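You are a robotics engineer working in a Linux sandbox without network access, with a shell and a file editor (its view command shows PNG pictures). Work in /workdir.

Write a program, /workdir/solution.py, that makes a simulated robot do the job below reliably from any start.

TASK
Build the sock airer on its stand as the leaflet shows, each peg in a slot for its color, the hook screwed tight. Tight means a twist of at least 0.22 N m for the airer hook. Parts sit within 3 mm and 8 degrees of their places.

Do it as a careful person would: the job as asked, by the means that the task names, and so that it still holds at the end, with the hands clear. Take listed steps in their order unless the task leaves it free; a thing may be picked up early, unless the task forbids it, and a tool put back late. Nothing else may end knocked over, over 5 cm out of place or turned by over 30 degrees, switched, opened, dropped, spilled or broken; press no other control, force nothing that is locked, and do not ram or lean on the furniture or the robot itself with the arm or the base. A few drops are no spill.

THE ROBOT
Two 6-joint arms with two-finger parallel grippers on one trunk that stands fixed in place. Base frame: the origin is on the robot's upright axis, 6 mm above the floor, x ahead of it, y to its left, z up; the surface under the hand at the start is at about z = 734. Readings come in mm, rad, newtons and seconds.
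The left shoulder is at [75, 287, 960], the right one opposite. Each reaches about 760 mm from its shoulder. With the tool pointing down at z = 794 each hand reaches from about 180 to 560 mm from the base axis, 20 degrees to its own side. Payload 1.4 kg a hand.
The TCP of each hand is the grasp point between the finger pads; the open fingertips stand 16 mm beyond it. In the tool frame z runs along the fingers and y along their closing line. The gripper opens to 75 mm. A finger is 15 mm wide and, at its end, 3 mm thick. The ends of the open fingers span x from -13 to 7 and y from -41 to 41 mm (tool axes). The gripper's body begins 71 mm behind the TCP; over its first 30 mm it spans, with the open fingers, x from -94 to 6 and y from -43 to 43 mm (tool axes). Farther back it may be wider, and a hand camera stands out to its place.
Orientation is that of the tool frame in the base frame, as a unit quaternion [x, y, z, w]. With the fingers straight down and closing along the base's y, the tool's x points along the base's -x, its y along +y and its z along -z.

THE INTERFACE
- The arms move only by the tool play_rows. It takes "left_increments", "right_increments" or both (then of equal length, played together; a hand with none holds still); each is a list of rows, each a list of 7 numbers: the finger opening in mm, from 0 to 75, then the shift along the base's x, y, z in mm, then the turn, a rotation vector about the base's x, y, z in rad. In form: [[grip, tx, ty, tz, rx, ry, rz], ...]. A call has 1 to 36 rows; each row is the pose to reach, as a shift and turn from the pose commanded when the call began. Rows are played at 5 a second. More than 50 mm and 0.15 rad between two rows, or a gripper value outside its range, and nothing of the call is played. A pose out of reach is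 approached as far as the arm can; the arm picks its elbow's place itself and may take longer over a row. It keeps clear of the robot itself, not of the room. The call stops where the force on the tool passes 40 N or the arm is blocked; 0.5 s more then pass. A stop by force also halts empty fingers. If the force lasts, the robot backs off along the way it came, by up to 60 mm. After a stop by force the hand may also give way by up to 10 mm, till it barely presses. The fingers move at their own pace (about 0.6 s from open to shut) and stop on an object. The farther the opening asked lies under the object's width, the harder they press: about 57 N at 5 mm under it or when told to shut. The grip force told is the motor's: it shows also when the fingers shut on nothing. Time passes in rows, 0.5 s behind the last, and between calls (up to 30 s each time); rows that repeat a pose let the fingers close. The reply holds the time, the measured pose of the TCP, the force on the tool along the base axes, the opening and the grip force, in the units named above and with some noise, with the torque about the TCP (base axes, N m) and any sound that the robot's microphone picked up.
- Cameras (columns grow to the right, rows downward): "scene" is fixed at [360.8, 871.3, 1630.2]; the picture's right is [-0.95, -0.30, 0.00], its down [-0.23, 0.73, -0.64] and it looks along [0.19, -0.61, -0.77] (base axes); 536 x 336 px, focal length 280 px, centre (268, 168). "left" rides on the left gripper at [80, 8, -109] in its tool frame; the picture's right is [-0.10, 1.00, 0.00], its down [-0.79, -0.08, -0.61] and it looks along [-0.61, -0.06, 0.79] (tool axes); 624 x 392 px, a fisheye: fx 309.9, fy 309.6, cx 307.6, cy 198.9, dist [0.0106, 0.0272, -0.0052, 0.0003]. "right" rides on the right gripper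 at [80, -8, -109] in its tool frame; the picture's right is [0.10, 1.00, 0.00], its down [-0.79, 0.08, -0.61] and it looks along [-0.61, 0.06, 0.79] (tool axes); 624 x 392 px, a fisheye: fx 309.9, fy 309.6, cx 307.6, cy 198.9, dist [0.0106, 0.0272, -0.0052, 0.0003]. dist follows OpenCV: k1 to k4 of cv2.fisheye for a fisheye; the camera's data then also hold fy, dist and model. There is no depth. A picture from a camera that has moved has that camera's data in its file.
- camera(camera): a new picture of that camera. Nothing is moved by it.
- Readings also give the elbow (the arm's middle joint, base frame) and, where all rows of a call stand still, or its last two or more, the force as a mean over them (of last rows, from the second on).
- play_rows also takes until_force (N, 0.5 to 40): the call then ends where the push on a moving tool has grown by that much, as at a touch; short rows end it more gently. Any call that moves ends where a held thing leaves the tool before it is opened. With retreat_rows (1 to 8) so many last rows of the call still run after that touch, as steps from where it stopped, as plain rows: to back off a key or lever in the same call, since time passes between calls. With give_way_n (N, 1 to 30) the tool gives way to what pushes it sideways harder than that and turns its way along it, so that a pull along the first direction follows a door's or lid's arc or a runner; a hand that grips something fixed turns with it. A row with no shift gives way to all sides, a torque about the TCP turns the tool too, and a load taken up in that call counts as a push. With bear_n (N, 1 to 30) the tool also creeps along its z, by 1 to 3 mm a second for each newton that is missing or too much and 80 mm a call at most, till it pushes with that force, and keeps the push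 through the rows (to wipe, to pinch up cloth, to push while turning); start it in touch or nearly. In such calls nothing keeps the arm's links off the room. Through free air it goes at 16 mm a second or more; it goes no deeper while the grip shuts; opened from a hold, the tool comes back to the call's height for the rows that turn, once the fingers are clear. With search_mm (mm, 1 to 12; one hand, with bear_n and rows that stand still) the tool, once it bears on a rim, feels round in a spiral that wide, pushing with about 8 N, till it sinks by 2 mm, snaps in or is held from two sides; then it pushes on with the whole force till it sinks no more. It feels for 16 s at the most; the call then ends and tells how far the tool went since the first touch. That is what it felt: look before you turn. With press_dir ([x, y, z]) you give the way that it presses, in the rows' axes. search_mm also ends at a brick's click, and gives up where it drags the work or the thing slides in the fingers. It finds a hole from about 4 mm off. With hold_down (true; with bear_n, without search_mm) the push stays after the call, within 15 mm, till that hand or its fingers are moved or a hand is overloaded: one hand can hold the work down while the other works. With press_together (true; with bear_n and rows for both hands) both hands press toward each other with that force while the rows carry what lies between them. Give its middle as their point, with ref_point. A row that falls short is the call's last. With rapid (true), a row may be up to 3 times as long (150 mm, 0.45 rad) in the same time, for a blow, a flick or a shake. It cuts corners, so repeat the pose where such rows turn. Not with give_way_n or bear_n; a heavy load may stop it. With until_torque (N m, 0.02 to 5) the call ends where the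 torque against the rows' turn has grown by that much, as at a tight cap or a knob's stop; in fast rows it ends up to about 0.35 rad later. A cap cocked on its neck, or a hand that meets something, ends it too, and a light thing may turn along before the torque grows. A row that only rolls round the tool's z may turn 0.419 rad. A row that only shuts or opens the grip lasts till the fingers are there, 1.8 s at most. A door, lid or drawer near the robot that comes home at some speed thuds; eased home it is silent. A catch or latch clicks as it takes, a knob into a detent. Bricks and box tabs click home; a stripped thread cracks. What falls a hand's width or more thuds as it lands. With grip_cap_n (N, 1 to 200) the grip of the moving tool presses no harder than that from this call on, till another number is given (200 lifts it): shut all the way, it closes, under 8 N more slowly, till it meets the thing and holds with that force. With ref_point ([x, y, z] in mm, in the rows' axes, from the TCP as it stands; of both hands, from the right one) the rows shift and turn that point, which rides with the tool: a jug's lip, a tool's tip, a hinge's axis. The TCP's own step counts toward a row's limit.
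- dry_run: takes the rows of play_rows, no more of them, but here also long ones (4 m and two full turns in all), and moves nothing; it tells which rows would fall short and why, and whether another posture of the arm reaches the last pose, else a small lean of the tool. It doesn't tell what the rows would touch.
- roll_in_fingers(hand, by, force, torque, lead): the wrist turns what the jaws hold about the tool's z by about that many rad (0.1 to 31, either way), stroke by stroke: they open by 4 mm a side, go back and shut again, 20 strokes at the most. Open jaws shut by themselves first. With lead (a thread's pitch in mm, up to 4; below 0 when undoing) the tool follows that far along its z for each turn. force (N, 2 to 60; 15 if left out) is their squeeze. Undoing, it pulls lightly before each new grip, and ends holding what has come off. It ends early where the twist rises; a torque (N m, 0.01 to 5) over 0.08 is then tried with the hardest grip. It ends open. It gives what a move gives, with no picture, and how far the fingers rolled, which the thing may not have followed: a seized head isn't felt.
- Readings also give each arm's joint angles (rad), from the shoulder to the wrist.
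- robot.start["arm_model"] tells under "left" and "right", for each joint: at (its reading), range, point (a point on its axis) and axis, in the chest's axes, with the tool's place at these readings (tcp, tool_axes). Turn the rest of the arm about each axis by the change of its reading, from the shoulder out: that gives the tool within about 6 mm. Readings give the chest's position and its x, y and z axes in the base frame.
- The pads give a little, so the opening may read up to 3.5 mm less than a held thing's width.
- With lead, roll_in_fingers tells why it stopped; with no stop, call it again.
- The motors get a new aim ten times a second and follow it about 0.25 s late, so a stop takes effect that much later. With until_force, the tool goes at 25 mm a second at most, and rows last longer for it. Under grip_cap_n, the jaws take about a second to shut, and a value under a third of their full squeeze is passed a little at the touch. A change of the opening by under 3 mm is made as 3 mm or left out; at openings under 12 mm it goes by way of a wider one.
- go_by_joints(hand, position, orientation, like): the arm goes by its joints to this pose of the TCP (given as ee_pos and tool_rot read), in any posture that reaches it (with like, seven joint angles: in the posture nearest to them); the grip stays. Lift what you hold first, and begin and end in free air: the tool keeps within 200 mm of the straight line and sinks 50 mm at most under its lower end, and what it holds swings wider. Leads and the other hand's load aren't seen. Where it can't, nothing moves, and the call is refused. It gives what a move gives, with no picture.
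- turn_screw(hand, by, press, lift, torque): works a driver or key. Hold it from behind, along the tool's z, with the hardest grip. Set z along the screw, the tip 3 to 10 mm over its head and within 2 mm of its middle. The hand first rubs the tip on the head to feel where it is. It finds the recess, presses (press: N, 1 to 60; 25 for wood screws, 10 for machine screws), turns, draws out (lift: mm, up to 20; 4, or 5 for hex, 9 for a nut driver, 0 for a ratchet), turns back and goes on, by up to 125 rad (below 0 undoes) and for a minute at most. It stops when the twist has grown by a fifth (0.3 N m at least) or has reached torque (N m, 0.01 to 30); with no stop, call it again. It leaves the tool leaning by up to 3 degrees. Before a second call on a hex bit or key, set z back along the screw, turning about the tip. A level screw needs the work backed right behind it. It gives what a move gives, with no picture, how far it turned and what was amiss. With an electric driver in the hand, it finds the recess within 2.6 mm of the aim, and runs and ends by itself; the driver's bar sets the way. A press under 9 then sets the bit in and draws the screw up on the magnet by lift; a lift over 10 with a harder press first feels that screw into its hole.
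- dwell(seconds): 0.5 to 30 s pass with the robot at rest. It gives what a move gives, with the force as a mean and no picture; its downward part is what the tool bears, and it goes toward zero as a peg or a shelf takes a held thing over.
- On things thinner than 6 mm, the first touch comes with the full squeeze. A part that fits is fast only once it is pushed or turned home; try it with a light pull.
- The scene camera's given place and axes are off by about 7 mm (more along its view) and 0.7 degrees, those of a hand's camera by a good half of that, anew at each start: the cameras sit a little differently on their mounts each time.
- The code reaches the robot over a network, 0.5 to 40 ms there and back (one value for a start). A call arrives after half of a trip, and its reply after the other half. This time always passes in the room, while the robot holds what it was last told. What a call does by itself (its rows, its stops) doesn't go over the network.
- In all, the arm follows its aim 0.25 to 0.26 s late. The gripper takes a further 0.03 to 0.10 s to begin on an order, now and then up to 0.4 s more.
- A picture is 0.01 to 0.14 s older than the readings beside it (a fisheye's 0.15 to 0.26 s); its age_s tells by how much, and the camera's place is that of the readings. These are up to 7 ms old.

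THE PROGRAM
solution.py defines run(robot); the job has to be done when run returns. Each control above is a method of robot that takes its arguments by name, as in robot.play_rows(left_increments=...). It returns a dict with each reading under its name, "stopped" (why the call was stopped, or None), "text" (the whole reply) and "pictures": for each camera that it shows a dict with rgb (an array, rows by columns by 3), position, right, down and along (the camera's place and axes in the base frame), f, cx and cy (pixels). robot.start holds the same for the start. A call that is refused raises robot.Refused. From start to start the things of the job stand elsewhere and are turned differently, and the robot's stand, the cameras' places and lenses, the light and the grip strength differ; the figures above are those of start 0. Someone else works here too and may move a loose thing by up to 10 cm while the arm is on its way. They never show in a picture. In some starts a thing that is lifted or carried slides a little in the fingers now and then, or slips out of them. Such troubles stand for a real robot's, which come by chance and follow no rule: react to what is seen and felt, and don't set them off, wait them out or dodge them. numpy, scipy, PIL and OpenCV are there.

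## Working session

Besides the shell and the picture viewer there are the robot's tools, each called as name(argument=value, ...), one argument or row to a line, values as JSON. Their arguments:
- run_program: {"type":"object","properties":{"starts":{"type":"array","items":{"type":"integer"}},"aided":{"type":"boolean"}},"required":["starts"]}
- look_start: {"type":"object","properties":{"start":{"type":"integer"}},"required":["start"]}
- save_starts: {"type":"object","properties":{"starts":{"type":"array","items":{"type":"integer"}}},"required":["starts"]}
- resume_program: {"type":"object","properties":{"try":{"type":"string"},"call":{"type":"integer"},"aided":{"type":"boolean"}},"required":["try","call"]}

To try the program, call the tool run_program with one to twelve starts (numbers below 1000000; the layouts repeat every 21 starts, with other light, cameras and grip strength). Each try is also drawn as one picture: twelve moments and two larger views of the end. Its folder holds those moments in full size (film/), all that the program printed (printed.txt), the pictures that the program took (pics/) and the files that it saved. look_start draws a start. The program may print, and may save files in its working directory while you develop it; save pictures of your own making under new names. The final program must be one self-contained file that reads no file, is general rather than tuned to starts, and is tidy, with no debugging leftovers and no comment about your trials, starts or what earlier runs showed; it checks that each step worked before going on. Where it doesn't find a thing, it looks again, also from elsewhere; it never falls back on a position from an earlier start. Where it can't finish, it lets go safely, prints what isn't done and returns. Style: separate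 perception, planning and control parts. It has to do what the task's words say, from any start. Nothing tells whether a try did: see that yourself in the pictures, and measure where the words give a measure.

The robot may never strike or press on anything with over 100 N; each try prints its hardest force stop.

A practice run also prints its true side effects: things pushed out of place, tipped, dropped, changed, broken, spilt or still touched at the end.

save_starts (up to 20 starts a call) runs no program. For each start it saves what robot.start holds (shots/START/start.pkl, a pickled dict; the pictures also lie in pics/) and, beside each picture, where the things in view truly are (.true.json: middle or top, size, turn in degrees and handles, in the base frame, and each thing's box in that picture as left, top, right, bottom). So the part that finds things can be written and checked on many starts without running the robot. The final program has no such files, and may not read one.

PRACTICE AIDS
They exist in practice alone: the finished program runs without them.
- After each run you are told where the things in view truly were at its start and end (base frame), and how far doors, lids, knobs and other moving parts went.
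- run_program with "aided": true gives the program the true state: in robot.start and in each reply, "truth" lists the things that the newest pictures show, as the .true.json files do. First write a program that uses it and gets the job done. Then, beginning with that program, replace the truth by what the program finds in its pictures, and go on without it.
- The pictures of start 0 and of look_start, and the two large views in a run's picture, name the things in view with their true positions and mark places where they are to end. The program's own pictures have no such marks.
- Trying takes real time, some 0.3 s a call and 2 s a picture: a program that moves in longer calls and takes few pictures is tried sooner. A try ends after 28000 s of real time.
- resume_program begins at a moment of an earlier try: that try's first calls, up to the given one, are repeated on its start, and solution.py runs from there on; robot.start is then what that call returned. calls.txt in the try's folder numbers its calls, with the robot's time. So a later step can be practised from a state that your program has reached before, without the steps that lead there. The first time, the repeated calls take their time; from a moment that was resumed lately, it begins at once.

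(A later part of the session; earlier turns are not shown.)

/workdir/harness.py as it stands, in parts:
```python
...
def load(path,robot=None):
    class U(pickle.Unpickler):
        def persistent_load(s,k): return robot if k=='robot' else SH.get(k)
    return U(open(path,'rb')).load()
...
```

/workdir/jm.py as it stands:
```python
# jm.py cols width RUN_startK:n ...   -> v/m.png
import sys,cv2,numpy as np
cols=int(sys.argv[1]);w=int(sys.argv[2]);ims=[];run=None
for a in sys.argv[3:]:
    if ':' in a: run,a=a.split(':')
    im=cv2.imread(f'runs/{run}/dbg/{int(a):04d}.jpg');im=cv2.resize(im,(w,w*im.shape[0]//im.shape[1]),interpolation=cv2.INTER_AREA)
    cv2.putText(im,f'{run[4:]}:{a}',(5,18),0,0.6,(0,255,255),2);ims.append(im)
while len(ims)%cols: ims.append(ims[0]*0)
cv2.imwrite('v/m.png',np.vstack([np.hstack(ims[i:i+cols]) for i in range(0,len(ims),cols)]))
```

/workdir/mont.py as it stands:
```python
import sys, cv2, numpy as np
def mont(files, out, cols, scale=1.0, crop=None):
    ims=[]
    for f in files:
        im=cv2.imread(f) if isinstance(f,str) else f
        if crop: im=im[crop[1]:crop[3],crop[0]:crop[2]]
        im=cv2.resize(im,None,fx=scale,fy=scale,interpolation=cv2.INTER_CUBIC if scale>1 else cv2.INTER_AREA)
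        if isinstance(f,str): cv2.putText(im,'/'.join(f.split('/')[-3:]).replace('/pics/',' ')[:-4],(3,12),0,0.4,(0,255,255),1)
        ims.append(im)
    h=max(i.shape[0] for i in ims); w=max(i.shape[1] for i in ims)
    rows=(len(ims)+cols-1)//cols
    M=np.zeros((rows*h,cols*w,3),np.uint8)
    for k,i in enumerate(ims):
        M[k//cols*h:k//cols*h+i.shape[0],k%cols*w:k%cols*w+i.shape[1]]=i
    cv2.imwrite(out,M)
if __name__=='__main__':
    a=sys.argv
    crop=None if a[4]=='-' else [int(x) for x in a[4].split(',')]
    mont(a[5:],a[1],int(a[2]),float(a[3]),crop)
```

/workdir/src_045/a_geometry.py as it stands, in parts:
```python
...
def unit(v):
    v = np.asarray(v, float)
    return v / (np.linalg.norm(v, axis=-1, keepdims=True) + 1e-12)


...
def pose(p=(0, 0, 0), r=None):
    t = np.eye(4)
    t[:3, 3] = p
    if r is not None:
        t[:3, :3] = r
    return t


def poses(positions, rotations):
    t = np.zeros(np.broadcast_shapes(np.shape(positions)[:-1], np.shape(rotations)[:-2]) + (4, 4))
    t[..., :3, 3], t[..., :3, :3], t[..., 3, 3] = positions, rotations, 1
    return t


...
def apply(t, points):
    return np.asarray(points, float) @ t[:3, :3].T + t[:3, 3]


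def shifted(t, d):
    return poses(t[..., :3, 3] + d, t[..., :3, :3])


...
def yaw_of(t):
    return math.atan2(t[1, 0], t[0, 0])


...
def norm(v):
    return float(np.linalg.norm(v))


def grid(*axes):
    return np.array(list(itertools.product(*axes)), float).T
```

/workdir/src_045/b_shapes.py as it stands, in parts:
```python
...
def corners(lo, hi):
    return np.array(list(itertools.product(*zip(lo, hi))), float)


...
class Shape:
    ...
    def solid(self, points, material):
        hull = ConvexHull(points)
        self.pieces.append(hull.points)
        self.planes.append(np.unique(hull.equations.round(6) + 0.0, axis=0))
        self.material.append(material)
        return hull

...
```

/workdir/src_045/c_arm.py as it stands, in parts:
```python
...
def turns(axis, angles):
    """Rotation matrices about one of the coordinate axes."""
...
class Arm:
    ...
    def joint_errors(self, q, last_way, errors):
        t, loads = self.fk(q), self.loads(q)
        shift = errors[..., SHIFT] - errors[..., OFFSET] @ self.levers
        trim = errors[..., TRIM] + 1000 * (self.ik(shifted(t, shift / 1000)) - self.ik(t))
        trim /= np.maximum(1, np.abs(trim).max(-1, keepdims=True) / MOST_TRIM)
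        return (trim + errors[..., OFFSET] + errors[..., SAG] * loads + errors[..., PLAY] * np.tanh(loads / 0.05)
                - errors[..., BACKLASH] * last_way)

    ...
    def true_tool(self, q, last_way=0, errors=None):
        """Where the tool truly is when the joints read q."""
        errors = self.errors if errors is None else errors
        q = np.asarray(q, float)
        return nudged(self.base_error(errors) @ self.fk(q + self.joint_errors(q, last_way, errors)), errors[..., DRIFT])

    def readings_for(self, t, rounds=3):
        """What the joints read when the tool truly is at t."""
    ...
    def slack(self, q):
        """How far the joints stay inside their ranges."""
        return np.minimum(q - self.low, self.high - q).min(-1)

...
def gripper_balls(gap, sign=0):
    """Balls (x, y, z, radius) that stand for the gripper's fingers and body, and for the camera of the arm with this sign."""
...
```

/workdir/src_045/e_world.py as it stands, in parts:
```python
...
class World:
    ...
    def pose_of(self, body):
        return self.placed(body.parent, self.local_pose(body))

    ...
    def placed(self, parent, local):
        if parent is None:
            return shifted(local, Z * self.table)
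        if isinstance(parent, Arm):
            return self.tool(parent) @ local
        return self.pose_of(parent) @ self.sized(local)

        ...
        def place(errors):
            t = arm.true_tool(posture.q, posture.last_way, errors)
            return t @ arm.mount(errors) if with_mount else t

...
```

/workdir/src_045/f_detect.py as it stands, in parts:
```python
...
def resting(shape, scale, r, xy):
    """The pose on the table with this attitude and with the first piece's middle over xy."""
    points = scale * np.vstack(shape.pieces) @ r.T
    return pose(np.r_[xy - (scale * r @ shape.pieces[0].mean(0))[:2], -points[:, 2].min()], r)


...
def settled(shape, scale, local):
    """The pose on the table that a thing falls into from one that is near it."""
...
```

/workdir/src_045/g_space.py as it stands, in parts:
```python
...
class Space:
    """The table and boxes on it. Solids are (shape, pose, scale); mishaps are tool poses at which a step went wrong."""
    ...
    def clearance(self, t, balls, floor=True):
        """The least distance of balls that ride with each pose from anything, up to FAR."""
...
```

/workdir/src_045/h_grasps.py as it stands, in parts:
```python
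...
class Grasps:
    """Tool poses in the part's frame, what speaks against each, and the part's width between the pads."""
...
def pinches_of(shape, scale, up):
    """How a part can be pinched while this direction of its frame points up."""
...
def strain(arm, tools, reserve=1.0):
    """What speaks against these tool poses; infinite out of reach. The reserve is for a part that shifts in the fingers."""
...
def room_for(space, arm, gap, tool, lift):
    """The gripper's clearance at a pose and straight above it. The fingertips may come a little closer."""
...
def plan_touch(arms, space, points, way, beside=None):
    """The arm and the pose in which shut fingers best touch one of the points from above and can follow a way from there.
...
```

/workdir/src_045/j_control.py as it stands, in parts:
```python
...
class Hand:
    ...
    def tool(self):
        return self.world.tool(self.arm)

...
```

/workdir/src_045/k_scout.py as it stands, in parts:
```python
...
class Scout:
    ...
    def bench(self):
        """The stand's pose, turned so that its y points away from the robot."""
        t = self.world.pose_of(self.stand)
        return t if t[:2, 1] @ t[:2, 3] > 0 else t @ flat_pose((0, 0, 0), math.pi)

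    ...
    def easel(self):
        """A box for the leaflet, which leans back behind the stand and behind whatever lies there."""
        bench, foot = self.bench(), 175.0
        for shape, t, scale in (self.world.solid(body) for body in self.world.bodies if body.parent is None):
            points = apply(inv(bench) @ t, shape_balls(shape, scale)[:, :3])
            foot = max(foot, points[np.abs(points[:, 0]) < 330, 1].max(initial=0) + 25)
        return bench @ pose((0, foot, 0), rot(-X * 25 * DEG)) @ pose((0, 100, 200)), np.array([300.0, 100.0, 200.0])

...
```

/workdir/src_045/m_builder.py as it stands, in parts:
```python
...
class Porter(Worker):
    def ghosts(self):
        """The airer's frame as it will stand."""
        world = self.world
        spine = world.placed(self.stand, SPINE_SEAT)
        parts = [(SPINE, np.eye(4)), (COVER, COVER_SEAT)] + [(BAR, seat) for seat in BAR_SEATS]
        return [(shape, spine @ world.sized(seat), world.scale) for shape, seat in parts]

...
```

```bash
cd /workdir && python3 jm.py 3 530 045_start14:65 76 82 110 114 121 127 133 162 && cat src/c_arm.py | sed -n 1,212p
```

```text
# =============================================================================
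# The arm: kinematics as read, and the errors that lie between reading and truth.
# =============================================================================

HANDS = ('left', 'right')
MOVING_JOINTS = [0, 1, 3, 4, 5, 6]
ELBOW_MIN = 0.2
STIFFNESS = np.array([80.0, 80.0, 80.0, 10.0, 10.0, 10.0])  # N m per rad that the command leads by
FRICTION_LEAD = np.array([3.5, 10.0, 8.0, 6.0, 6.0, 3.5]) * 1e-3

# The error terms of one arm, and how large each may be before anything has been seen. The offsets turn the tool
# more than they shift it: the joints make up for them, but for SHIFT and TRIM and by MOST_TRIM at the most.
# DRIFT is what the other terms leave unexplained.
BASE, OFFSET, SAG, PLAY, BACKLASH, MOUNT, DRIFT, TRIM, SHIFT = (slice(a, a + 6) for a in range(0, 54, 6))
ERROR_SIGMA = np.r_[[1.5, 1.5, 1.5], np.array([0.5, 1.0, 1.0]) * DEG,
                    np.array([0.7, 0.7, 0.7, 3.5, 2.5, 2.5]) * DEG,
                    np.array([0, 0.08, 0.15, 0.4, 0.4, 0.3]) * DEG,
                    np.array([0, 0, 0, 0.1, 0.12, 0.08]) * DEG,
                    np.array([0.15, 0.04, 0.04, 0.04, 0.05, 0.05]) * DEG,
                    [3.5, 3.5, 3.5], np.array([0.4, 0.4, 0.4]) * DEG,
                    [0.8, 0.8, 0.8], np.array([0.13, 0.13, 0.13]) * DEG,
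                    np.full(6, 0.6 * DEG), [4.5, 4.5, 4]]
MOST_TRIM = 0.15

# The robot's own bulk: the middle and half size of the trunk's slab, and balls about the wrist's joints and, in the tool frame, the left hand.
SLAB = np.array([(0, 0, 827), (151, 421, 25)])
BASE_RADIUS, UPPER_ARM_RADIUS, WRIST_RADII = 37.0, 33.0, (58.0, 47.0)
HAND_BULK = np.array([(-27, 0, -80, 53), (85, 8, -122, 30), (-68, 46, -59, 35), (-68, -46, -59, 35),
                      (-10, 45, -55, 37), (-10, -45, -55, 37), (-2, 37, 3, 25), (-2, -37, 3, 25)])


def turns(axis, angles):
    """Rotation matrices about one of the coordinate axes."""
    r = np.zeros(np.shape(angles) + (3, 3))
    i, j = (axis + 1) % 3, (axis + 2) % 3
    r[..., axis, axis] = 1
    r[..., i, i] = r[..., j, j] = np.cos(angles)
    r[..., j, i] = np.sin(angles)
    r[..., i, j] = -r[..., j, i]
    return r


class Arm:
    """A swivel, three pitch joints in one plane, a wrist yaw and a roll. The right arm mirrors the left.

    Places in the arm's plane are complex numbers: reach + 1j * height.
    """

    def __init__(self, start, side):
        model = start['arm_model'][side]
        self.side = side
        self.sign = 1 if side == 'left' else -1
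        mirror = np.array([1, self.sign, 1])
        self.mirror = np.outer(np.r_[mirror, 1], np.r_[mirror, 1])
        at, axes, points, limits = (np.array(model[k])[MOVING_JOINTS] for k in ('at', 'axis', 'point', 'range'))
        points = points + start['chest position']
        self.low, self.high = limits.T.copy()
        self.low[2] = ELBOW_MIN
        wrist = points[4] + axes[4] * ((points[5] - points[4]) @ axes[4])
        self.to_wrist = np.array(model['tool_axes']) @ (wrist - model['tcp'] - start['chest position']) * mirror
        self.foot = points[0] * (1, 1, 0)
        radial = np.array([math.cos(at[0]), -self.sign * math.sin(at[0]), 0])
        chain = np.array([complex((p - self.foot) @ radial, p[2]) for p in (*points[1:4], wrist)])
        self.shoulder = chain[0]
        self.links = np.diff(chain) * np.exp(1j * np.cumsum(at[1:4]))
        self.errors = np.zeros(len(ERROR_SIGMA))
        self.camera_mount = None
        self.levers = 1000 * self.jacobian(self.ik(pose(self.foot + (380, 0, 830), DOWN)))[:3].T

    def chain(self, q):
        """Shoulder, elbow, fore wrist and wrist in the base frame."""
        links = self.links * np.exp(-1j * np.cumsum(q[..., 1:4], -1))
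        places = self.shoulder + np.cumsum(np.concatenate([0 * links[..., :1], links], -1), -1)
        swivel = -self.sign * q[..., :1]
        return self.foot + np.stack([places.real * np.cos(swivel), places.real * np.sin(swivel), places.imag], -1)

    def fk(self, q):
        q = np.asarray(q, float)
        t = np.zeros(q.shape[:-1] + (4, 4))
        t[..., :3, :3] = (turns(2, -q[..., 0]) @ turns(1, q[..., 1:4].sum(-1) - math.pi)
                          @ turns(0, q[..., 4] - math.pi / 2) @ turns(2, q[..., 5]) @ DOWN)
        t[..., :3, 3] = self.chain(q)[..., 3, :] * (1, self.sign, 1) - t[..., :3, :3] @ self.to_wrist
        t[..., 3, 3] = 1
        return t * self.mirror

    def ik(self, t):
        """Joint angles for tool poses. Beyond reach the elbow's angle falls under its limit."""
        t = t * self.mirror
        r = t[..., :3, :3]
        wrist = t[..., :3, 3] + r @ self.to_wrist - self.foot * (1, self.sign, 1)
        swivel = np.arctan2(wrist[..., 1], wrist[..., 0])
        r = turns(2, -swivel) @ r
        pitch = math.pi - np.arctan2(r[..., 0, 2], -r[..., 2, 2])
        lean = np.arcsin(np.clip(r[..., 1, 2], -1, 1))
        r = turns(0, -lean) @ turns(1, math.pi - pitch) @ r @ DOWN
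        span = np.hypot(wrist[..., 0], wrist[..., 1]) + 1j * wrist[..., 2] - self.shoulder - self.links[2] * np.exp(-1j * pitch)
        a, b = np.abs(self.links[:2])
        cosine = (np.abs(span) ** 2 - a * a - b * b) / (2 * a * b)
        elbow = np.arccos(np.clip(cosine, -1, 1)) + np.angle(self.links[1] / self.links[0]) - np.maximum(cosine - 1, 0)
        shoulder = np.angle((self.links[0] + self.links[1] * np.exp(-1j * elbow)) / span)
        return np.stack([-swivel, shoulder, elbow, pitch - shoulder - elbow, lean + math.pi / 2,
                         np.arctan2(r[..., 1, 0], r[..., 0, 0])], -1)

    def jacobian(self, q):
        """The tool's shift in m and turn in rad for each rad of each joint."""
        t = self.fk(q + np.r_[np.zeros((1, 6)), 1e-5 * np.eye(6)])
        spin = t[1:, :3, :3] @ t[0, :3, :3].T
        return np.c_[(t[1:, :3, 3] - t[0, :3, 3]) / 1000, spin[:, 2, 1], spin[:, 0, 2], spin[:, 1, 0]].T * 1e5

    def lead_for(self, q, force, twist=0.0):
        """By how much the command has to lead for the tool to exert a force, and a twist about the upright."""
        return self.jacobian(q).T @ np.r_[force, 0, 0, twist] / STIFFNESS

    def loads(self, q):
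        """Roughly what gravity loads each joint with, in N m."""
        shoulder, elbow, fore, wrist = np.moveaxis(self.chain(q), -2, 0)
        t = self.fk(q)
        hand = t[..., :3, 3] + t[..., :3, :3] @ (-35, 0, -90)
        frame = turns(2, -self.sign * q[..., 0])
        yaw_axis = self.sign * (frame @ turns(1, q[..., 1:4].sum(-1) - math.pi))[..., 0]

        def moment(axis, point, masses):
            lever = sum(mass * (place - point) for mass, place in masses)
            return 9.81e-3 * (lever[..., 0] * axis[..., 1] - lever[..., 1] * axis[..., 0])

        masses = [(1.4, (shoulder + elbow) / 2), (1.0, (elbow + fore) / 2), (0.4, fore), (0.4, wrist), (0.8, hand)]
        return np.stack([0 * q[..., 0], moment(frame[..., 1], shoulder, masses), moment(frame[..., 1], elbow, masses[1:]),
                         moment(frame[..., 1], fore, masses[3:]), moment(yaw_axis, wrist, masses[4:]),
                         moment(-self.sign * t[..., :3, 2], wrist, masses[4:])], -1)

    def joint_errors(self, q, last_way, errors):
        t, loads = self.fk(q), self.loads(q)
        shift = errors[..., SHIFT] - errors[..., OFFSET] @ self.levers
        trim = errors[..., TRIM] + 1000 * (self.ik(shifted(t, shift / 1000)) - self.ik(t))
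        trim /= np.maximum(1, np.abs(trim).max(-1, keepdims=True) / MOST_TRIM)
        return (trim + errors[..., OFFSET] + errors[..., SAG] * loads + errors[..., PLAY] * np.tanh(loads / 0.05)
                - errors[..., BACKLASH] * last_way)

    def base_error(self, errors):
        centre = self.foot + Z * self.shoulder.imag
        return nudged(pose(centre), errors[..., BASE]) @ pose(-centre)

    def true_tool(self, q, last_way=0, errors=None):
        """Where the tool truly is when the joints read q."""
        errors = self.errors if errors is None else errors
        q = np.asarray(q, float)
        return nudged(self.base_error(errors) @ self.fk(q + self.joint_errors(q, last_way, errors)), errors[..., DRIFT])

    def readings_for(self, t, rounds=3):
        """What the joints read when the tool truly is at t."""
        true = self.ik(inv(self.base_error(self.errors)) @ nudged(t, -self.errors[DRIFT]))
        q = true - self.errors[OFFSET]
        near = self.slack(q) > -0.25
        for _ in range(rounds):
            q[near] = true[near] - self.joint_errors(np.clip(q[near], self.low, self.high), 0, self.errors)
        return q

    def slack(self, q):
        """How far the joints stay inside their ranges."""
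        return np.minimum(q - self.low, self.high - q).min(-1)

    def self_room(self, q):
        """How far wrist and hand keep from the trunk, the arm's base and the upper arm."""
        t, chain = self.fk(q), self.chain(q)
        hand = (HAND_BULK[:, :3] * (1, self.sign, 1)) @ np.swapaxes(t[..., :3, :3], -1, -2) + t[..., None, :3, 3]
        points, shoulder = np.concatenate([chain[..., 2:, :], hand], -2), chain[..., :1, :]

        def from_limb(limb):
            along = np.clip(((points - shoulder) * limb).sum(-1, keepdims=True) / (limb * limb).sum(-1, keepdims=True), 0, 1)
            return np.linalg.norm(points - shoulder - along * limb, axis=-1)

        room = np.min([np.linalg.norm(np.maximum(np.abs(points - SLAB[0]) - SLAB[1], 0), axis=-1),
                       from_limb(-80 * Z) - BASE_RADIUS, from_limb(chain[..., 1:2, :] - shoulder) - UPPER_ARM_RADIUS], 0)
        return (room - np.r_[WRIST_RADII, HAND_BULK[:, 3]]).min(-1)

    def mount(self, errors=None):
        """The camera's pose in the tool frame."""
        return nudged(self.camera_mount, (self.errors if errors is None else errors)[..., MOUNT])

    def joints_from(self, reply):
        """The joint readings, sharpened by the reading of the TCP."""
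        q = np.array(reply[self.side + '_joint angles'])[MOVING_JOINTS]
        jacobian = 1000 * self.jacobian(q)[:3]
        miss = reply[self.side + '_ee_pos'] - self.fk(q)[:3, 3]
        return q + jacobian.T @ np.linalg.solve(jacobian @ jacobian.T + 1e5 * np.eye(3), miss)


# The gripper in the tool frame. A finger's outline as the camera sees it: x, y beyond the pad, z.
FINGER_OUTLINE = np.array([(-84, 3.5, -66), (-33, 0.7, -18), (-6, 0, 14), (5.5, 0, 15.3), (6.8, 2.4, 13.5),
                           (7.3, 6.6, -14), (7, 22, -50), (7, 25.5, -66)])
FULL_GAP = 75.0


def finger_outline(side, gap, steps=6):
    along = np.linspace(0, len(FINGER_OUTLINE) - 1, steps * (len(FINGER_OUTLINE) - 1) + 1)
    points = np.stack([np.interp(along, range(len(FINGER_OUTLINE)), column) for column in FINGER_OUTLINE.T], 1)
    return (points + Y * gap / 2) * (1, side, 1)


@functools.lru_cache(64)
def gripper_balls(gap, sign=0):
    """Balls (x, y, z, radius) that stand for the gripper's fingers and body, and for the camera of the arm with this sign."""
    balls = []
    for z in (14, 10, 5, 0, -6, -13, -21, -30, -40, -52, -66):
        front, back = np.interp(z, (-66, -18, 14), (-82, -31, -4.5)), np.interp(z, (-66, 0, 14), (0, 5, 4))
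        radius = np.interp(z, (-66, -50, -14, 14), (14, 12, 3.8, 1.5))
        for x in np.linspace(front, back, 2 + int((back - front) / (radius + 3))):
            balls += [(x, side * (gap / 2 + radius), z, radius) for side in (-1, 1)]
    balls += [(x, y, -84, 16) for x in (-82, -63, -44, -25, -6) for y in (-36, -18, 0, 18, 36)]
    balls += [(-44, 0, -122, 40), (-44, 0, -170, 42), (86, 9 * sign, -117, 21)]
    balls += [(x, sign * (x + 44) / 14, -120, 7) for x in range(0, 65, 9)]
    return np.array(balls)
```

View /workdir/v/m.png

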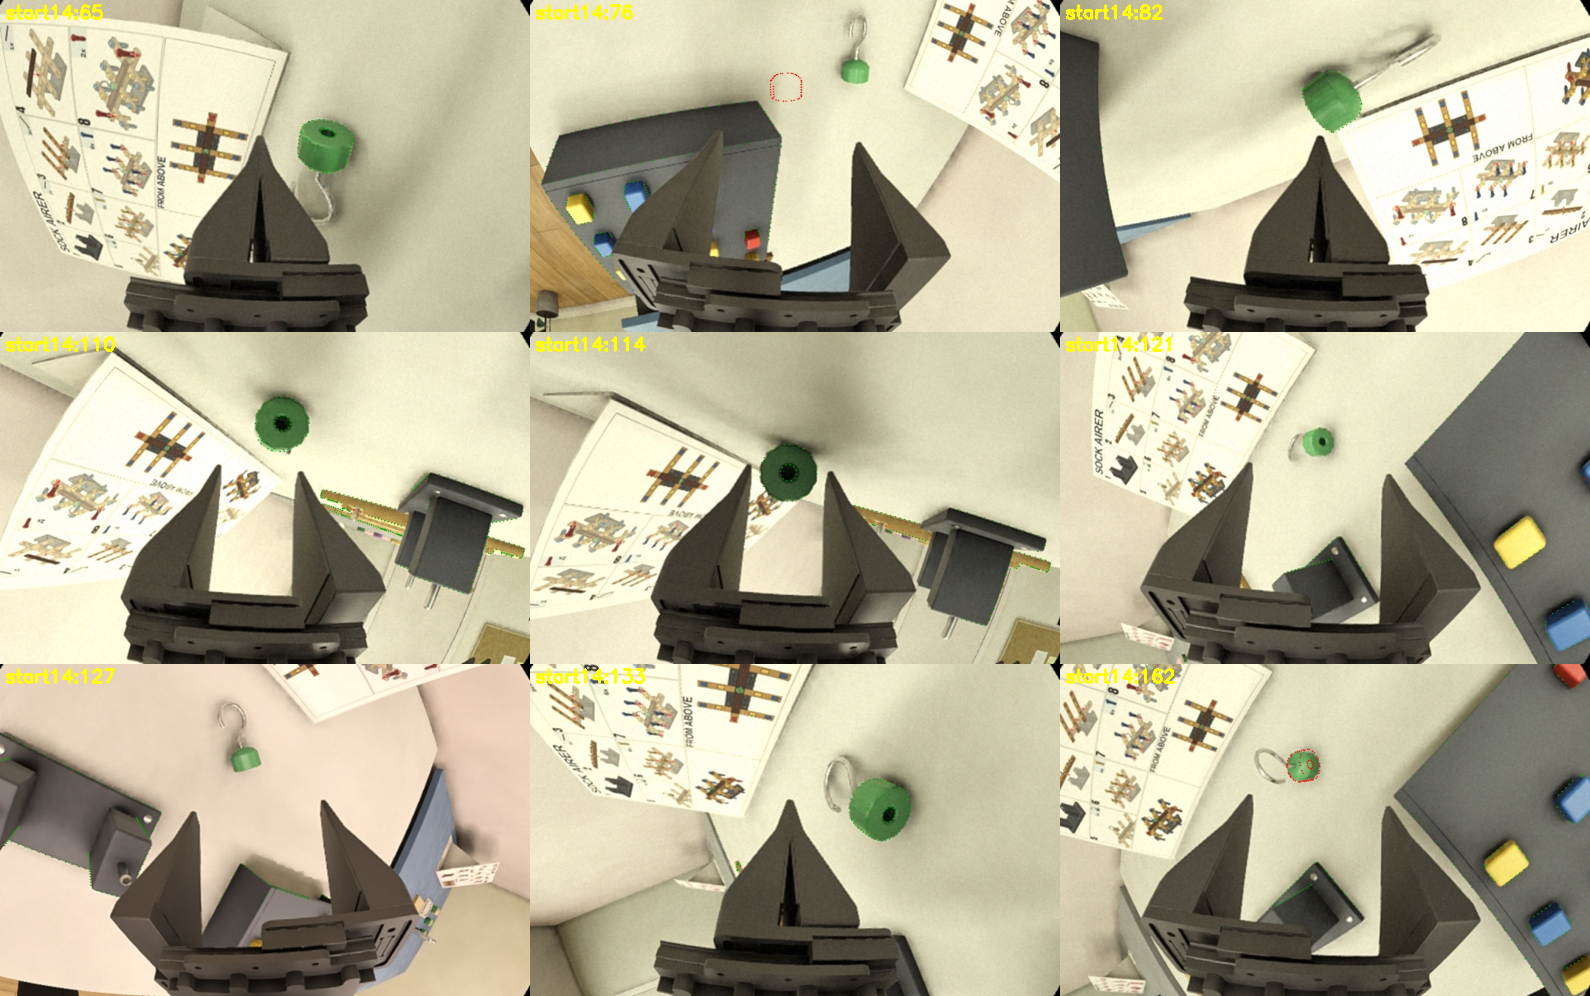

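save_starts(
  starts=[24,45,35],
)

```text
shots/24: start.pkl, pics/000_scene.true.json, pics/000_right.true.json, pics/000_left.true.json
shots/45: start.pkl, pics/000_scene.true.json, pics/000_right.true.json, pics/000_left.true.json
shots/35: start.pkl, pics/000_scene.true.json, pics/000_right.true.json, pics/000_left.true.json
```

```bash
cd /workdir && python3 - <<'E'
import json,glob
names=set()
for f in glob.glob('shots/*/pics/*.true.json'):
    T=json.load(open(f));T=T['things'] if isinstance(T,dict) else T
    names|={t['name'] for t in T}
print(names)
for k in (3,24,45,14,35):
    seen={}
    for f in glob.glob(f'shots/{k}/pics/*.true.json'):
        T=json.load(open(f));T=T['things'] if isinstance(T,dict) else T
        for t in T:
            if 'peg' not in t['name']: seen[(t['name'],tuple(t['centre']))]=t['size']
    print(k,sorted(seen.items())[:3])
E
sed -n 95,215p src/e_world.py
```

```text
{'cross bar', 'blue hanging peg', 'red hanging peg', 'airer spine', 'cover strip', 'yellow hanging peg'}
3 [(('airer spine', (178.0, 646.0, 766.0)), [338.0, 28.0, 47.0]), (('cover strip', (493.0, 300.0, 748.0)), [229.0, 28.0, 10.0]), (('cross bar', (-3.0, 787.0, 749.0)), [272.0, 28.0, 12.0])]
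24 [(('airer spine', (178.0, 646.0, 766.0)), [338.0, 28.0, 47.0]), (('cover strip', (493.0, 300.0, 748.0)), [229.0, 28.0, 10.0]), (('cross bar', (-97.0, 899.0, 749.0)), [272.0, 28.0, 12.0])]
45 [(('airer spine', (178.0, 646.0, 766.0)), [338.0, 28.0, 47.0]), (('cover strip', (493.0, 300.0, 748.0)), [229.0, 28.0, 10.0]), (('cross bar', (-97.0, 899.0, 749.0)), [272.0, 28.0, 12.0])]
14 [(('airer spine', (572.0, 232.0, 768.0)), [345.0, 29.0, 48.0]), (('cover strip', (522.0, -463.0, 749.0)), [234.0, 29.0, 10.0]), (('cross bar', (554.0, 486.0, 750.0)), [277.0, 29.0, 12.0])]
35 [(('airer spine', (572.0, 232.0, 768.0)), [345.0, 29.0, 48.0]), (('cover strip', (522.0, -463.0, 749.0)), [234.0, 29.0, 10.0]), (('cross bar', (554.0, 486.0, 750.0)), [277.0, 29.0, 12.0])]
        return pose(t[:3, 3] * self.scale, t[:3, :3])

    def tool(self, arm):
        posture = self.postures[arm]
        return arm.true_tool(posture.q, posture.last_way)

    def pose_of(self, body):
        return self.placed(body.parent, self.local_pose(body))

    def local_to(self, parent, t):
        """A pose in the world as one relative to a parent."""
        if parent is None:
            return shifted(t, -Z * self.table)
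        if isinstance(parent, Arm):
            return inv(self.tool(parent)) @ t
        t = inv(self.pose_of(parent)) @ t
        return pose(t[:3, 3] / self.scale, t[:3, :3])

    def placed(self, parent, local):
        if parent is None:
            return shifted(local, Z * self.table)
        if isinstance(parent, Arm):
            return self.tool(parent) @ local
        return self.pose_of(parent) @ self.sized(local)

    def solid(self, body):
        return body.shape, self.pose_of(body), self.scale

    def camera(self, view):
        return view.arm.true_tool(view.posture.q, view.posture.last_way) @ view.arm.mount()

    # ----- how things move with the state: rows are a twist about the world's origin, and growth

    @staticmethod
    def twist_at(point):
        return np.block([[np.eye(3), skew(point)], [np.zeros((3, 3)), np.eye(3)]])

    def arm_motion(self, arm, posture, with_mount):
        def place(errors):
            t = arm.true_tool(posture.q, posture.last_way, errors)
            return t @ arm.mount(errors) if with_mount else t

        here = place(arm.errors)
        steps = place(arm.errors + 1e-5 * np.eye(len(ERROR_SIGMA)))
        spin = steps[:, :3, :3] @ here[:3, :3].T
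        motion = np.zeros((7, len(self.x)))
        motion[:6, self.blocks[arm]] = self.twist_at(here[:3, 3]) @ np.c_[
            steps[:, :3, 3] - here[:3, 3], spin[:, 2, 1], spin[:, 0, 2], spin[:, 1, 0]].T * 1e5
        return motion

    def body_motion(self, body, tool_motions):
        t = self.pose_of(body)
        if isinstance(body.parent, Body):
            motion = self.body_motion(body.parent, tool_motions)
        else:
            motion = np.zeros((7, len(self.x)))
            if body.parent is None:
                motion[2, self.HEIGHT] = 1
            else:
                if body.parent not in tool_motions:
                    tool_motions[body.parent] = self.arm_motion(body.parent, self.postures[body.parent], False)
                motion += tool_motions[body.parent]
            motion[:3, self.SCALE], motion[6, self.SCALE] = -t[:3, 3] / self.scale, 1 / self.scale
        motion[:6, body.block] = self.twist_at(t[:3, 3]) @ np.kron(np.eye(2), t[:3, :3])
        return motion

    def relative_motions(self, view, bodies):
        camera, tools = self.arm_motion(view.arm, view.posture, True), {}
        return {body: self.body_motion(body, tools) - camera for body in bodies}

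    # ----- measuring

    def arrive(self, view):
        """What an arm's error model doesn't explain changes as the arm goes elsewhere."""
        before = self.last_seen_from.get(view.arm)
        self.last_seen_from[view.arm] = view.posture.q
        if before is not None:
            distance = norm(view.posture.q - before)
            kept = math.exp(-distance / 0.6 - min(0.08, 40 * distance))
            block = np.arange(len(self.x))[self.blocks[view.arm]][DRIFT]
            self.x[block] *= kept
            self.cov[block] *= kept
            self.cov[:, block] *= kept
            self.cov[block, block] += (1 - kept ** 2) * ERROR_SIGMA[DRIFT] ** 2

    def doubt(self, arm):
        """Allows for an error of the arm that its model doesn't foresee."""
        block = np.arange(len(self.x))[self.blocks[arm]][DRIFT]
        self.cov[block, block] += 30 * ERROR_SIGMA[DRIFT] ** 2

    def uncertainty(self, arm, q):
        """How far the tool may be from where it is thought to be in this posture."""
        motion = self.twist_at(-arm.fk(q)[:3, 3]) @ self.arm_motion(arm, Posture(q, 0, 0), False)[:6]
        return math.sqrt(np.trace(motion[:3] @ self.cov @ motion[:3].T))

    def residuals(self, view, body, edges):
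        """How far found edges lie from the model's, and how that goes with the body's motion."""
        camera, lens = self.camera(view), view.picture.lens
        points = apply(self.pose_of(body), edges.point * self.scale)
        seen = apply(inv(camera), points)
        miss = ((edges.pixel - lens.project(seen)) * edges.normal).sum(1) - edges.rounding
        gain = np.einsum('ni,nij->nj', edges.normal, lens.jacobian(seen)) @ camera[:3, :3].T
        return miss, np.c_[gain, np.cross(points, gain), (points * gain).sum(1)]

    def solve(self, view, matches, prior, spreads):
        """Moves the state to the best fit of prior and edges; returns the information in the edges."""
        motions = self.relative_motions(view, matches)
        information = np.zeros_like(self.cov)
        for spread in spreads:
            information, pull = np.zeros_like(self.cov), np.zeros(len(self.x))
            for body, edges in matches.items():
                miss, gain = self.residuals(view, body, edges)
                weight = 1 / (1 + (miss / (2 * spread)) ** 2) ** 2
                weight *= min(1, FULL_WEIGHT_EDGES / (weight.sum() + 1e-9)) / spread ** 2
                used = np.flatnonzero(np.any(motions[body], axis=0))
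                rows = gain @ motions[body][:, used]
                information[np.ix_(used, used)] += rows.T @ (rows * weight[:, None])
                pull[used] += rows.T @ (weight * miss)
            self.move_to_best(prior, information, pull)
        return information
```

```bash
cd /workdir && python3 - <<'E'
from dbg import *
names={}
for f in sorted(glob.glob('runs/045_start14/dbg/*.pkl'))[::3]+sorted(glob.glob('runs/044_start3/dbg/*.pkl'))[::3]:
    W,arm,post,pic=load(f)
    for t in pic['truth']: names[t['name']]=t
for k,v in names.items(): print(v)
J,_=load('runs/044_start3/ck_end.pkl');W=J.world
print(W.scale,W.table,W.pose_of(J.stand)[:3,3],yaw_of(W.pose_of(J.stand))/DEG)
for shape,t,s in J.ghosts()[2:]:
    print(apply(t,s*corners(shape.low,shape.high))[[0,2,4,6,7]].round().tolist())
E
cat src/g_space.py | sed -n 1,75p
```

```text
{'name': 'airer spine', 'centre': [239.0, 502.0, 842.0], 'size': [338.0, 28.0, 47.0], 'yaw': 132.0, 'tilt': 0, 'foot_top_z': [818.0, 865.0]}
{'name': 'cross bar', 'centre': [-42.0, 796.0, 749.0], 'size': [272.0, 28.0, 12.0], 'yaw': 40.0, 'tilt': 0, 'foot_top_z': [743.0, 755.0]}
{'name': 'cover strip', 'centre': [573.0, 119.0, 748.0], 'size': [229.0, 28.0, 10.0], 'yaw': -143.0, 'tilt': 0, 'foot_top_z': [742.0, 753.0]}
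{'name': 'red hanging peg', 'centre': [361.0, 211.0, 786.0], 'size': [22.0, 16.0, 74.0], 'yaw': -48.0, 'tilt': 0, 'foot_top_z': [749.0, 823.0]}
{'name': 'yellow hanging peg', 'centre': [508.0, 199.0, 786.0], 'size': [22.0, 16.0, 74.0], 'yaw': -48.0, 'tilt': 0, 'foot_top_z': [749.0, 823.0]}
{'name': 'blue hanging peg', 'centre': [324.0, 252.0, 786.0], 'size': [22.0, 16.0, 74.0], 'yaw': -48.0, 'tilt': 0, 'foot_top_z': [749.0, 823.0]}
1.0022844574965661 744.91296835423 [237.4 502.  744.9] 132.28239106682116
[[328.0, 603.0, 834.0], [347.0, 583.0, 834.0], [128.0, 421.0, 834.0], [147.0, 401.0, 834.0], [147.0, 401.0, 846.0]]
[[395.0, 529.0, 834.0], [414.0, 509.0, 834.0], [195.0, 347.0, 834.0], [214.0, 326.0, 834.0], [214.0, 326.0, 846.0]]
[[261.0, 678.0, 834.0], [280.0, 657.0, 834.0], [60.0, 496.0, 834.0], [79.0, 475.0, 834.0], [79.0, 475.0, 846.0]]
# =============================================================================
# Planning 1: free space, ways through it, and places to look from.
# =============================================================================

TRUNK = pose((0, 0, 700)), np.array([172.0, 400.0, 230.0])
FAR = 60.0


def shape_balls(shape, scale):
    """Points along the edges of a shape's bounds, as balls."""
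    points = []
    for lo, hi in shape.bounds:
        longest = np.argmax(hi - lo)
        points += itertools.product(*(np.linspace(lo[k], hi[k], 2 + int((hi[k] - lo[k]) / 14) * (k == longest)) for k in range(3)))
    return np.c_[np.array(points) * scale, np.zeros(len(points))]


def carried(balls, t):
    return np.c_[apply(t, balls[:, :3]), balls[:, 3]]


class Space:
    """The table and boxes on it. Solids are (shape, pose, scale); mishaps are tool poses at which a step went wrong."""

    def __init__(self, floor, solids, fixtures=(TRUNK,), mishaps=()):
        boxes = [*fixtures] + [(t @ pose(scale * (lo + hi) / 2), scale * (hi - lo) / 2)
                               for shape, t, scale in solids for lo, hi in shape.bounds]
        self.floor, self.mishaps = floor, mishaps
        self.frames, self.halves = np.array([inv(t) for t, _ in boxes]), np.array([half for _, half in boxes])

    def risk(self, tools):
        """How many mishaps there have been near each tool pose."""
        return sum((np.linalg.norm((tools - t)[..., :3, 3], axis=-1) < 45) & ((tools * t)[..., :3, :3].sum((-1, -2)) > 2.88) for t in self.mishaps)

    def box_distances(self, points, near=slice(None)):
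        frames = self.frames[near]
        local = (points @ frames[:, :3, :3].reshape(-1, 3).T).reshape(len(points), -1, 3) + frames[:, :3, 3]
        beyond = np.abs(local) - self.halves[near]
        return np.sqrt((np.maximum(beyond, 0) ** 2).sum(2)) + np.minimum(beyond.max(2), 0)

    def clearance(self, t, balls, floor=True):
        """The least distance of balls that ride with each pose from anything, up to FAR."""
        middle = (balls[:, :3].min(0) + balls[:, :3].max(0)) / 2
        size = (np.linalg.norm(balls[:, :3] - middle, axis=1) + balls[:, 3]).max()
        result = []
        for one in np.reshape(t, (-1, 4, 4)):
            points = apply(one, balls[:, :3])
            lowest = (points[:, 2] - balls[:, 3]).min()
            least = min(FAR, lowest - self.floor if floor else FAR)
            near = self.box_distances(apply(one, middle[None]))[0] < size + FAR
            if near.any():
                least = min(least, (self.box_distances(points, near).min(1) - balls[:, 3]).min())
            result.append(least)
        return np.reshape(result, np.shape(t)[:-2])


def joint_line(arm, waypoints, length=32.0, turn=0.11):
    """Postures along straight lines in joint space, in steps of at most this length and turn; without the first."""
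    path = []
    for a, b in zip(waypoints[:-1], waypoints[1:]):
        t = arm.fk(np.linspace(a, b, 9))
        spin = np.arccos(np.clip((np.einsum('nij,nij->n', t[1:, :3, :3], t[:-1, :3, :3]) - 1) / 2, -1, 1))
        steps = 8 * max(np.linalg.norm(np.diff(t[:, :3, 3], axis=0), axis=1).max() / length, spin.max() / turn)
        path.append(np.linspace(a, b, max(1, math.ceil(steps)) + 1)[1:])
    return np.concatenate(path)


def find_way(arm, start, goal, space, balls):
    """Waypoints from one posture to another that keep clear, by raising the arm as far as needed."""
    def room_at(postures):
        return np.minimum(space.clearance(arm.true_tool(postures), balls), arm.self_room(postures))

    ends = room_at(np.array([start, goal]))
    places = arm.fk(np.array([start, goal]))[:, :3, 3]
```

View /workdir/runs/044_start3/dbg/0254.jpg

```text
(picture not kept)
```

```bash
cd /workdir && cat > t87.py <<'E'
from dbg import *
J,_=load('runs/045_start14/ck_end.pkl');W=J.world;arm=W.arms['right'];print(arm.low,arm.high,W.table,W.scale)
space=Space(W.table,[],)
def grasp_ok(place,reserve):
    G=Grasps.of(pinches_of(HOOK,W.scale,place[2,:3]));T=place@G.tools
    c=np.maximum(strain(arm,T,reserve),strain(arm,shifted(T,Z*HOVER),reserve))
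    return any(room_for(space,arm,G.widths[k]+12,T[k],HOVER)>3*reserve-1 for k in np.flatnonzero(np.isfinite(c)))
def sloppy(point,depth,reserve=0.5):
    pitch,lean,roll=grid(np.arange(20,80,4)*DEG,np.arange(-40,41,10)*DEG,np.arange(-90,91,10)*DEG)
    r=turns(2,math.atan2(*(point-arm.foot)[1::-1]))@turns(1,-pitch)@turns(0,lean)@turns(2,roll)@DOWN
    T=poses(point-depth*r[...,2],r);c=np.maximum(strain(arm,T,reserve),strain(arm,shifted(T,Z*HOVER),reserve))
    ok=[k for k in np.flatnonzero(np.isfinite(c)) if space.clearance(T[k],gripper_balls(44,arm.sign))>2]
    return [(np.array([pitch[k],lean[k],roll[k]])/DEG).round() for k in ok[:1]]
def reach(f): 
    last=None
    for d in range(620,780,8):
        r=f(d)
        if not r: break
        last=d,r
    return last
for yaw in range(0,181,30):
    def P(d): return W.placed(None,resting(HOOK,W.scale,settled(HOOK,W.scale,pose(r=rot(Z*yaw*DEG)@rot(Y*math.pi/2)@rot(Z*math.pi/2)))[:3,:3],arm.foot[:2]+(d,0)))
    print(yaw,apply(P(700),Z*10)-arm.foot,[reach(lambda d:grasp_ok(P(d),rv)) for rv in (1,0.3)])
S=lambda d:pose(arm.foot+(d,0,W.table))
print('standing',[reach(lambda d:grasp_ok(S(d),rv)) for rv in (1,0.3)])
for h in (10,16,50): print('sloppy',h,reach(lambda d:sloppy(arm.foot+(d,0,W.table+h),10)))
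for h in (0,20,31): print('touch',h,reach(lambda d:bool(plan_touch([arm],space,[arm.foot+(d,0,W.table+h)],-40*X))))
E
time python3 t87.py
```

```text
[-2.6 -1.5  0.2 -1.5  0.  -2.1] [3.  2.1 3.1 1.5 3.1 2.1] 743.4807717920039 1.0207611233265268
0 [697.5   0.  758.9] [(708, True), (724, True)]
30 [697.9  -1.2 758.9] [(708, True), (724, True)]
60 [698.8  -2.1 758.9] [(700, True), (716, True)]
90 [700.   -2.5 758.9] [(724, True), (740, True)]
120 [701.2  -2.1 758.9] [(692, True), (708, True)]
150 [702.1  -1.2 758.9] [(708, True), (724, True)]
180 [702.5   0.  758.9] [(700, True), (716, True)]
standing [(692, True), (724, True)]
sloppy 10 (700, [array([ 48., -10., -10.])])
sloppy 16 (716, [array([ 52., -10., -30.])])
sloppy 50 (772, [array([ 64., -20., -90.])])
touch 0 (756, True)
touch 20 (772, True)
touch 31 (772, True)
real	0m13.675s
user	0m13.367s
sys	0m0.163s
```

```bash
cd /workdir && cat >> dbg.py <<'E'
def job_at(run,n):
    """the end checkpoint's job with the bodies put back as they were at a look"""
    J,_=load(f'/workdir/runs/{run}/ck_end.pkl');W,arm,post,pic=load(f'/workdir/runs/{run}/dbg/{n:04d}.pkl')
    old=J.world;m=dict(zip(old.declared,W.declared)) if hasattr(old,'declared') else None
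    if m is None:
        by={b.block.start:b for b in getattr(W,'all_bodies',W.bodies)}
        m={b:by.get(b.block.start,b) for b in [J.rack,J.stand,J.hook,*J.strips,*J.pegs]}
    for k in ('rack','stand','spine','cover','hook'): setattr(J,k,m[getattr(J,k)])
    for k in ('bars','pegs','strips'): setattr(J,k,[m[b] for b in getattr(J,k)])
    J.world=W;J.mishaps=[]
    for h in J.hands.values(): h.world,h.arm,h.held=W,W.arms[h.side],next((b for b in W.bodies if b.parent is W.arms[h.side]),None)
    J.hands={h.arm:h for h in J.hands.values()}
    return J
E
cat > t88.py <<'E'
from dbg import *
for n in (63,121,133,168):
    J=job_at('045_start14',n);W=J.world;arm=W.arms['right'];place=W.pose_of(J.hook);space=J.space([J.hook])
    print(n,place[:3,3],place[:3,2],norm(apply(place,Z*10)[:2]-arm.foot[:2]),arm.foot,(inv(J.bench())@J.easel()[0])[:3,3])
    G=Grasps.of(pinches_of(HOOK,W.scale,place[2,:3]));T=place@G.tools
    for reserve in (1,0.5,0.2):
        c=np.maximum(strain(arm,T,reserve),strain(arm,shifted(T,Z*HOVER),reserve));ks=np.flatnonzero(np.isfinite(c))
        a=[room_for(space,arm,G.widths[k]+12,T[k],HOVER) for k in ks];b=[room_for(Space(W.table,[]),arm,G.widths[k]+12,T[k],HOVER) for k in ks]
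        print('  ',reserve,len(ks),sum(np.array(a)>3*reserve-1),sum(np.array(b)>3*reserve-1))
E
python3 t88.py
```

```text
63 [740.  -97.8 760.3] [-0.1  1.  -0.2] 711.5509892145087 [  59.9 -300.     0. ] [  0.  380.6 139. ]
   1 2 0 0
   0.5 3 0 1
   0.2 4 2 2
121 [692.4 -33.2 760.6] [-0.3  0.9 -0.1] 687.6374278546026 [  59.9 -300.     0. ] [  0.  368.1 139. ]
   1 5 3 3
   0.5 5 3 3
   0.2 6 4 4
133 [699.9 -58.2 760.6] [ 0.7  0.7 -0.2] 692.8875350228179 [  59.9 -300.     0. ] [  0.  379.9 139. ]
   1 10 0 2
   0.5 13 0 4
   0.2 16 0 7
168 [693.5 -67.3 744.3] [ 0. -0.  1.] 675.0934871873434 [  59.9 -300.     0. ] [  0.  368.1 139. ]
   1 10 1 4
   0.5 11 2 5
   0.2 12 2 6
```

```bash
cd /workdir && cat > t88.py <<'E'
from dbg import *
for n in (63,82,133):
    J=job_at('045_start14',n);W=J.world;arm=W.arms['right'];place=W.pose_of(J.hook);space=J.space([J.hook])
    print(n,place[:3,3],place[:3,2],norm(apply(place,Z*10)[:2]-arm.foot[:2]))
    G=Grasps.of(pinches_of(HOOK,W.scale,place[2,:3]));T=place@G.tools
    c=np.maximum(strain(arm,T,0.2),strain(arm,shifted(T,Z*HOVER),0.2))
    for k in np.flatnonzero(np.isfinite(c)):
        f=lambda s:room_for(s,arm,G.widths[k]+12,T[k],HOVER)
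        print('   w%.0f tilt %.0f'%(G.widths[k],np.degrees(np.arccos(-T[k,2,2]))),'elbow %.2f'%arm.readings_for(T[k])[2],'all %.1f table %.1f rack %.1f easel %.1f'%(f(space),f(Space(W.table,[])),f(Space(0,[W.solid(b) for b in [J.rack,*J.pegs]])),f(Space(0,[],[J.easel()]))))
E
python3 t88.py
```

```text
63 [740.  -97.8 760.3] [-0.1  1.  -0.2] 711.5509892145087
   w21 tilt 65 elbow 0.86 all -13.7 table -13.7 rack -4.2 easel 50.8
   w21 tilt 61 elbow 0.70 all -3.1 table -3.1 rack -2.2 easel 49.8
   w21 tilt 57 elbow 0.39 all -0.1 table 7.5 rack -0.1 easel 49.0
   w21 tilt 53 elbow 0.28 all 2.0 table 17.6 rack 2.0 easel 48.2
82 [ 702.6 -100.7  760.8] [-0.1  1.  -0.2] 674.6526889899318
   w21 tilt 64 elbow 1.25 all -13.6 table -13.2 rack -13.6 easel 60.0
   w21 tilt 60 elbow 1.16 all -11.9 table -2.6 rack -11.9 easel 60.0
   w21 tilt 57 elbow 1.04 all -10.0 table 8.0 rack -10.0 easel 60.0
   w21 tilt 53 elbow 0.90 all -8.1 table 18.6 rack -8.1 easel 60.0
   w21 tilt 49 elbow 0.69 all -6.0 table 18.7 rack -6.0 easel 60.0
   w21 tilt 45 elbow 0.36 all -4.0 table 18.6 rack -4.0 easel 60.0
133 [699.9 -58.2 760.6] [ 0.7  0.7 -0.2] 692.8875350228179
   w30 tilt 64 elbow 0.86 all -29.6 table -29.6 rack -1.5 easel 52.4
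   w30 tilt 60 elbow 0.75 all -18.8 table -18.8 rack -5.0 easel 52.9
   w30 tilt 56 elbow 0.57 all -8.0 table -8.0 rack -5.8 easel 53.2
   w30 tilt 52 elbow 0.35 all -5.9 table 2.7 rack -5.9 easel 53.5
   w30 tilt 48 elbow 0.25 all -5.5 table 7.2 rack -5.5 easel 53.6
   w30 tilt 65 elbow 1.12 all -21.6 table -21.6 rack -1.0 easel 60.0
   w30 tilt 61 elbow 1.05 all -11.2 table -11.2 rack -3.6 easel 60.0
   w30 tilt 57 elbow 0.96 all -5.6 table -0.8 rack -5.6 easel 60.0
   w30 tilt 53 elbow 0.84 all -7.2 table 6.6 rack -7.2 easel 60.0
   w30 tilt 50 elbow 0.68 all -8.4 table 6.6 rack -8.4 easel 60.0
   w30 tilt 46 elbow 0.38 all -9.0 table 6.6 rack -9.0 easel 60.0
   w30 tilt 42 elbow 0.28 all -9.2 table 6.6 rack -9.2 easel 60.0
   w30 tilt 65 elbow 0.80 all -26.2 table -26.2 rack -15.5 easel 59.1
   w30 tilt 61 elbow 0.61 all -18.2 table -15.8 rack -18.2 easel 58.7
   w30 tilt 57 elbow 0.35 all -16.2 table -5.3 rack -16.2 easel 58.3
   w30 tilt 53 elbow 0.24 all -13.7 table 5.1 rack -13.7 easel 57.9
```

```bash
cd /workdir && sed -n 108,118p runs/045_start14/calls.txt | cut -c1-200; python3 - <<'E'
from dbg import *
np.set_printoptions(precision=2)
for n in (65,110,114):
    W,arm,post,pic=load(f'runs/045_start14/dbg/{n:04d}.pkl');h=[b for b in W.bodies if b.name=='hook'][0]
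    print(n,apply(W.pose_of(h),np.array([4,6.4,-4.1])),W.tool(arm)[:3,3],post.q,arm.slack(post.q))
E
grep -c "out of reach" runs/045_start14/log.txt; grep "  call" runs/045_start14/log.txt | head -5 | cut -c1-250; grep -n "joints allow" -r /workdir/runs/0[0-2]*/printed.txt | head -3 | cut -c1-400
```

```text
108 293.1 s play_rows
109 294.2 s play_rows
110 294.2 s camera
111 295.4 s play_rows
112 296.1 s play_rows
113 297.1 s play_rows
114 297.1 s camera
115 298.9 s play_rows
116 300.3 s play_rows
117 302.4 s play_rows
118 308.8 s play_rows
65 [ 738.05 -100.64  768.2 ] [742.59 -80.54 799.63] [ 0.46  1.57  0.39  0.19  1.97 -1.47] 0.1872876610101713
110 [705.39 -66.1  767.23] [706.3  -69.13 802.  ] [ 0.27  1.39  0.5   0.4   1.08 -0.74] 0.30392139514448785
114 [705.89 -67.09 767.65] [703.61 -67.37 766.88] [ 0.27  1.51  0.39  0.42  1.07 -0.72] 0.19113908256923984
0
```

```bash
cd /workdir && python3 - <<'E'
from dbg import *
np.set_printoptions(precision=2)
W,arm,post,pic=load(f'runs/045_start14/dbg/0114.pkl')
t=arm.fk(post.q);u=unit((t[:3,3]-arm.foot-Z*960));e=arm.errors
print('shift',e[SHIFT]-e[OFFSET]@arm.levers,e[OFFSET]/DEG)
for d in (-20,-12,-6,-3,0,2,4,6):
    q=arm.ik(shifted(t,u*d));T=arm.true_tool(q)
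    print(d,'elbow %.2f true %.2f'%(q[2],(q+arm.joint_errors(q,0,e))[2]),T[:3,3],[round(arm.readings_for(T,k)[2],2) for k in (1,3,8)])
for d in (0,1,2,4,8):
    T=shifted(W.tool(arm),u*d);print(d,[(round(arm.readings_for(T,k)[2],2),round(norm((arm.true_tool(arm.readings_for(T,k))-T)[:3,3]),1)) for k in (1,3,8)],strain(arm,T[None]))
E
```

```text
shift [ 1.9  -0.79 -0.1 ] [-0.14  0.19 -0.2   0.08 -1.08 -0.32]
-20 elbow 0.81 true 0.78 [685.53 -71.44 772.43] [np.float64(0.81), np.float64(0.81), np.float64(0.81)]
-12 elbow 0.69 true 0.66 [692.67 -68.84 770.14] [np.float64(0.69), np.float64(0.69), np.float64(0.69)]
-6 elbow 0.58 true 0.53 [697.99 -66.9  768.43] [np.float64(0.58), np.float64(0.58), np.float64(0.58)]
-3 elbow 0.50 true 0.45 [700.6  -65.95 767.57] [np.float64(0.51), np.float64(0.5), np.float64(0.5)]
0 elbow 0.39 true 0.30 [702.96 -65.06 766.71] [np.float64(0.45), np.float64(0.41), np.float64(0.39)]
2 elbow 0.24 true 0.09 [700.61 -65.05 764.87] [np.float64(0.48), np.float64(0.45), np.float64(0.45)]
4 elbow 0.22 true 0.08 [700.48 -65.02 764.6 ] [np.float64(0.48), np.float64(0.47), np.float64(0.46)]
6 elbow 0.21 true 0.06 [700.32 -65.   764.34] [np.float64(0.49), np.float64(0.48), np.float64(0.48)]
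0 [(np.float64(0.45), 1.0), (np.float64(0.41), 0.2), (np.float64(0.39), 0.0)] [0.97]
1 [(np.float64(0.38), 1.4), (np.float64(0.38), 0.8), (np.float64(0.33), 0.9)] [1.32]
2 [(np.float64(0.37), 1.5), (np.float64(0.37), 1.7), (np.float64(0.33), 1.9)] [inf]
4 [(np.float64(0.36), 3.0), (np.float64(0.36), 3.5), (np.float64(0.32), 3.9)] [inf]
8 [(np.float64(0.33), 7.1), (np.float64(0.33), 7.6), (np.float64(0.33), 7.6)] [inf]
```

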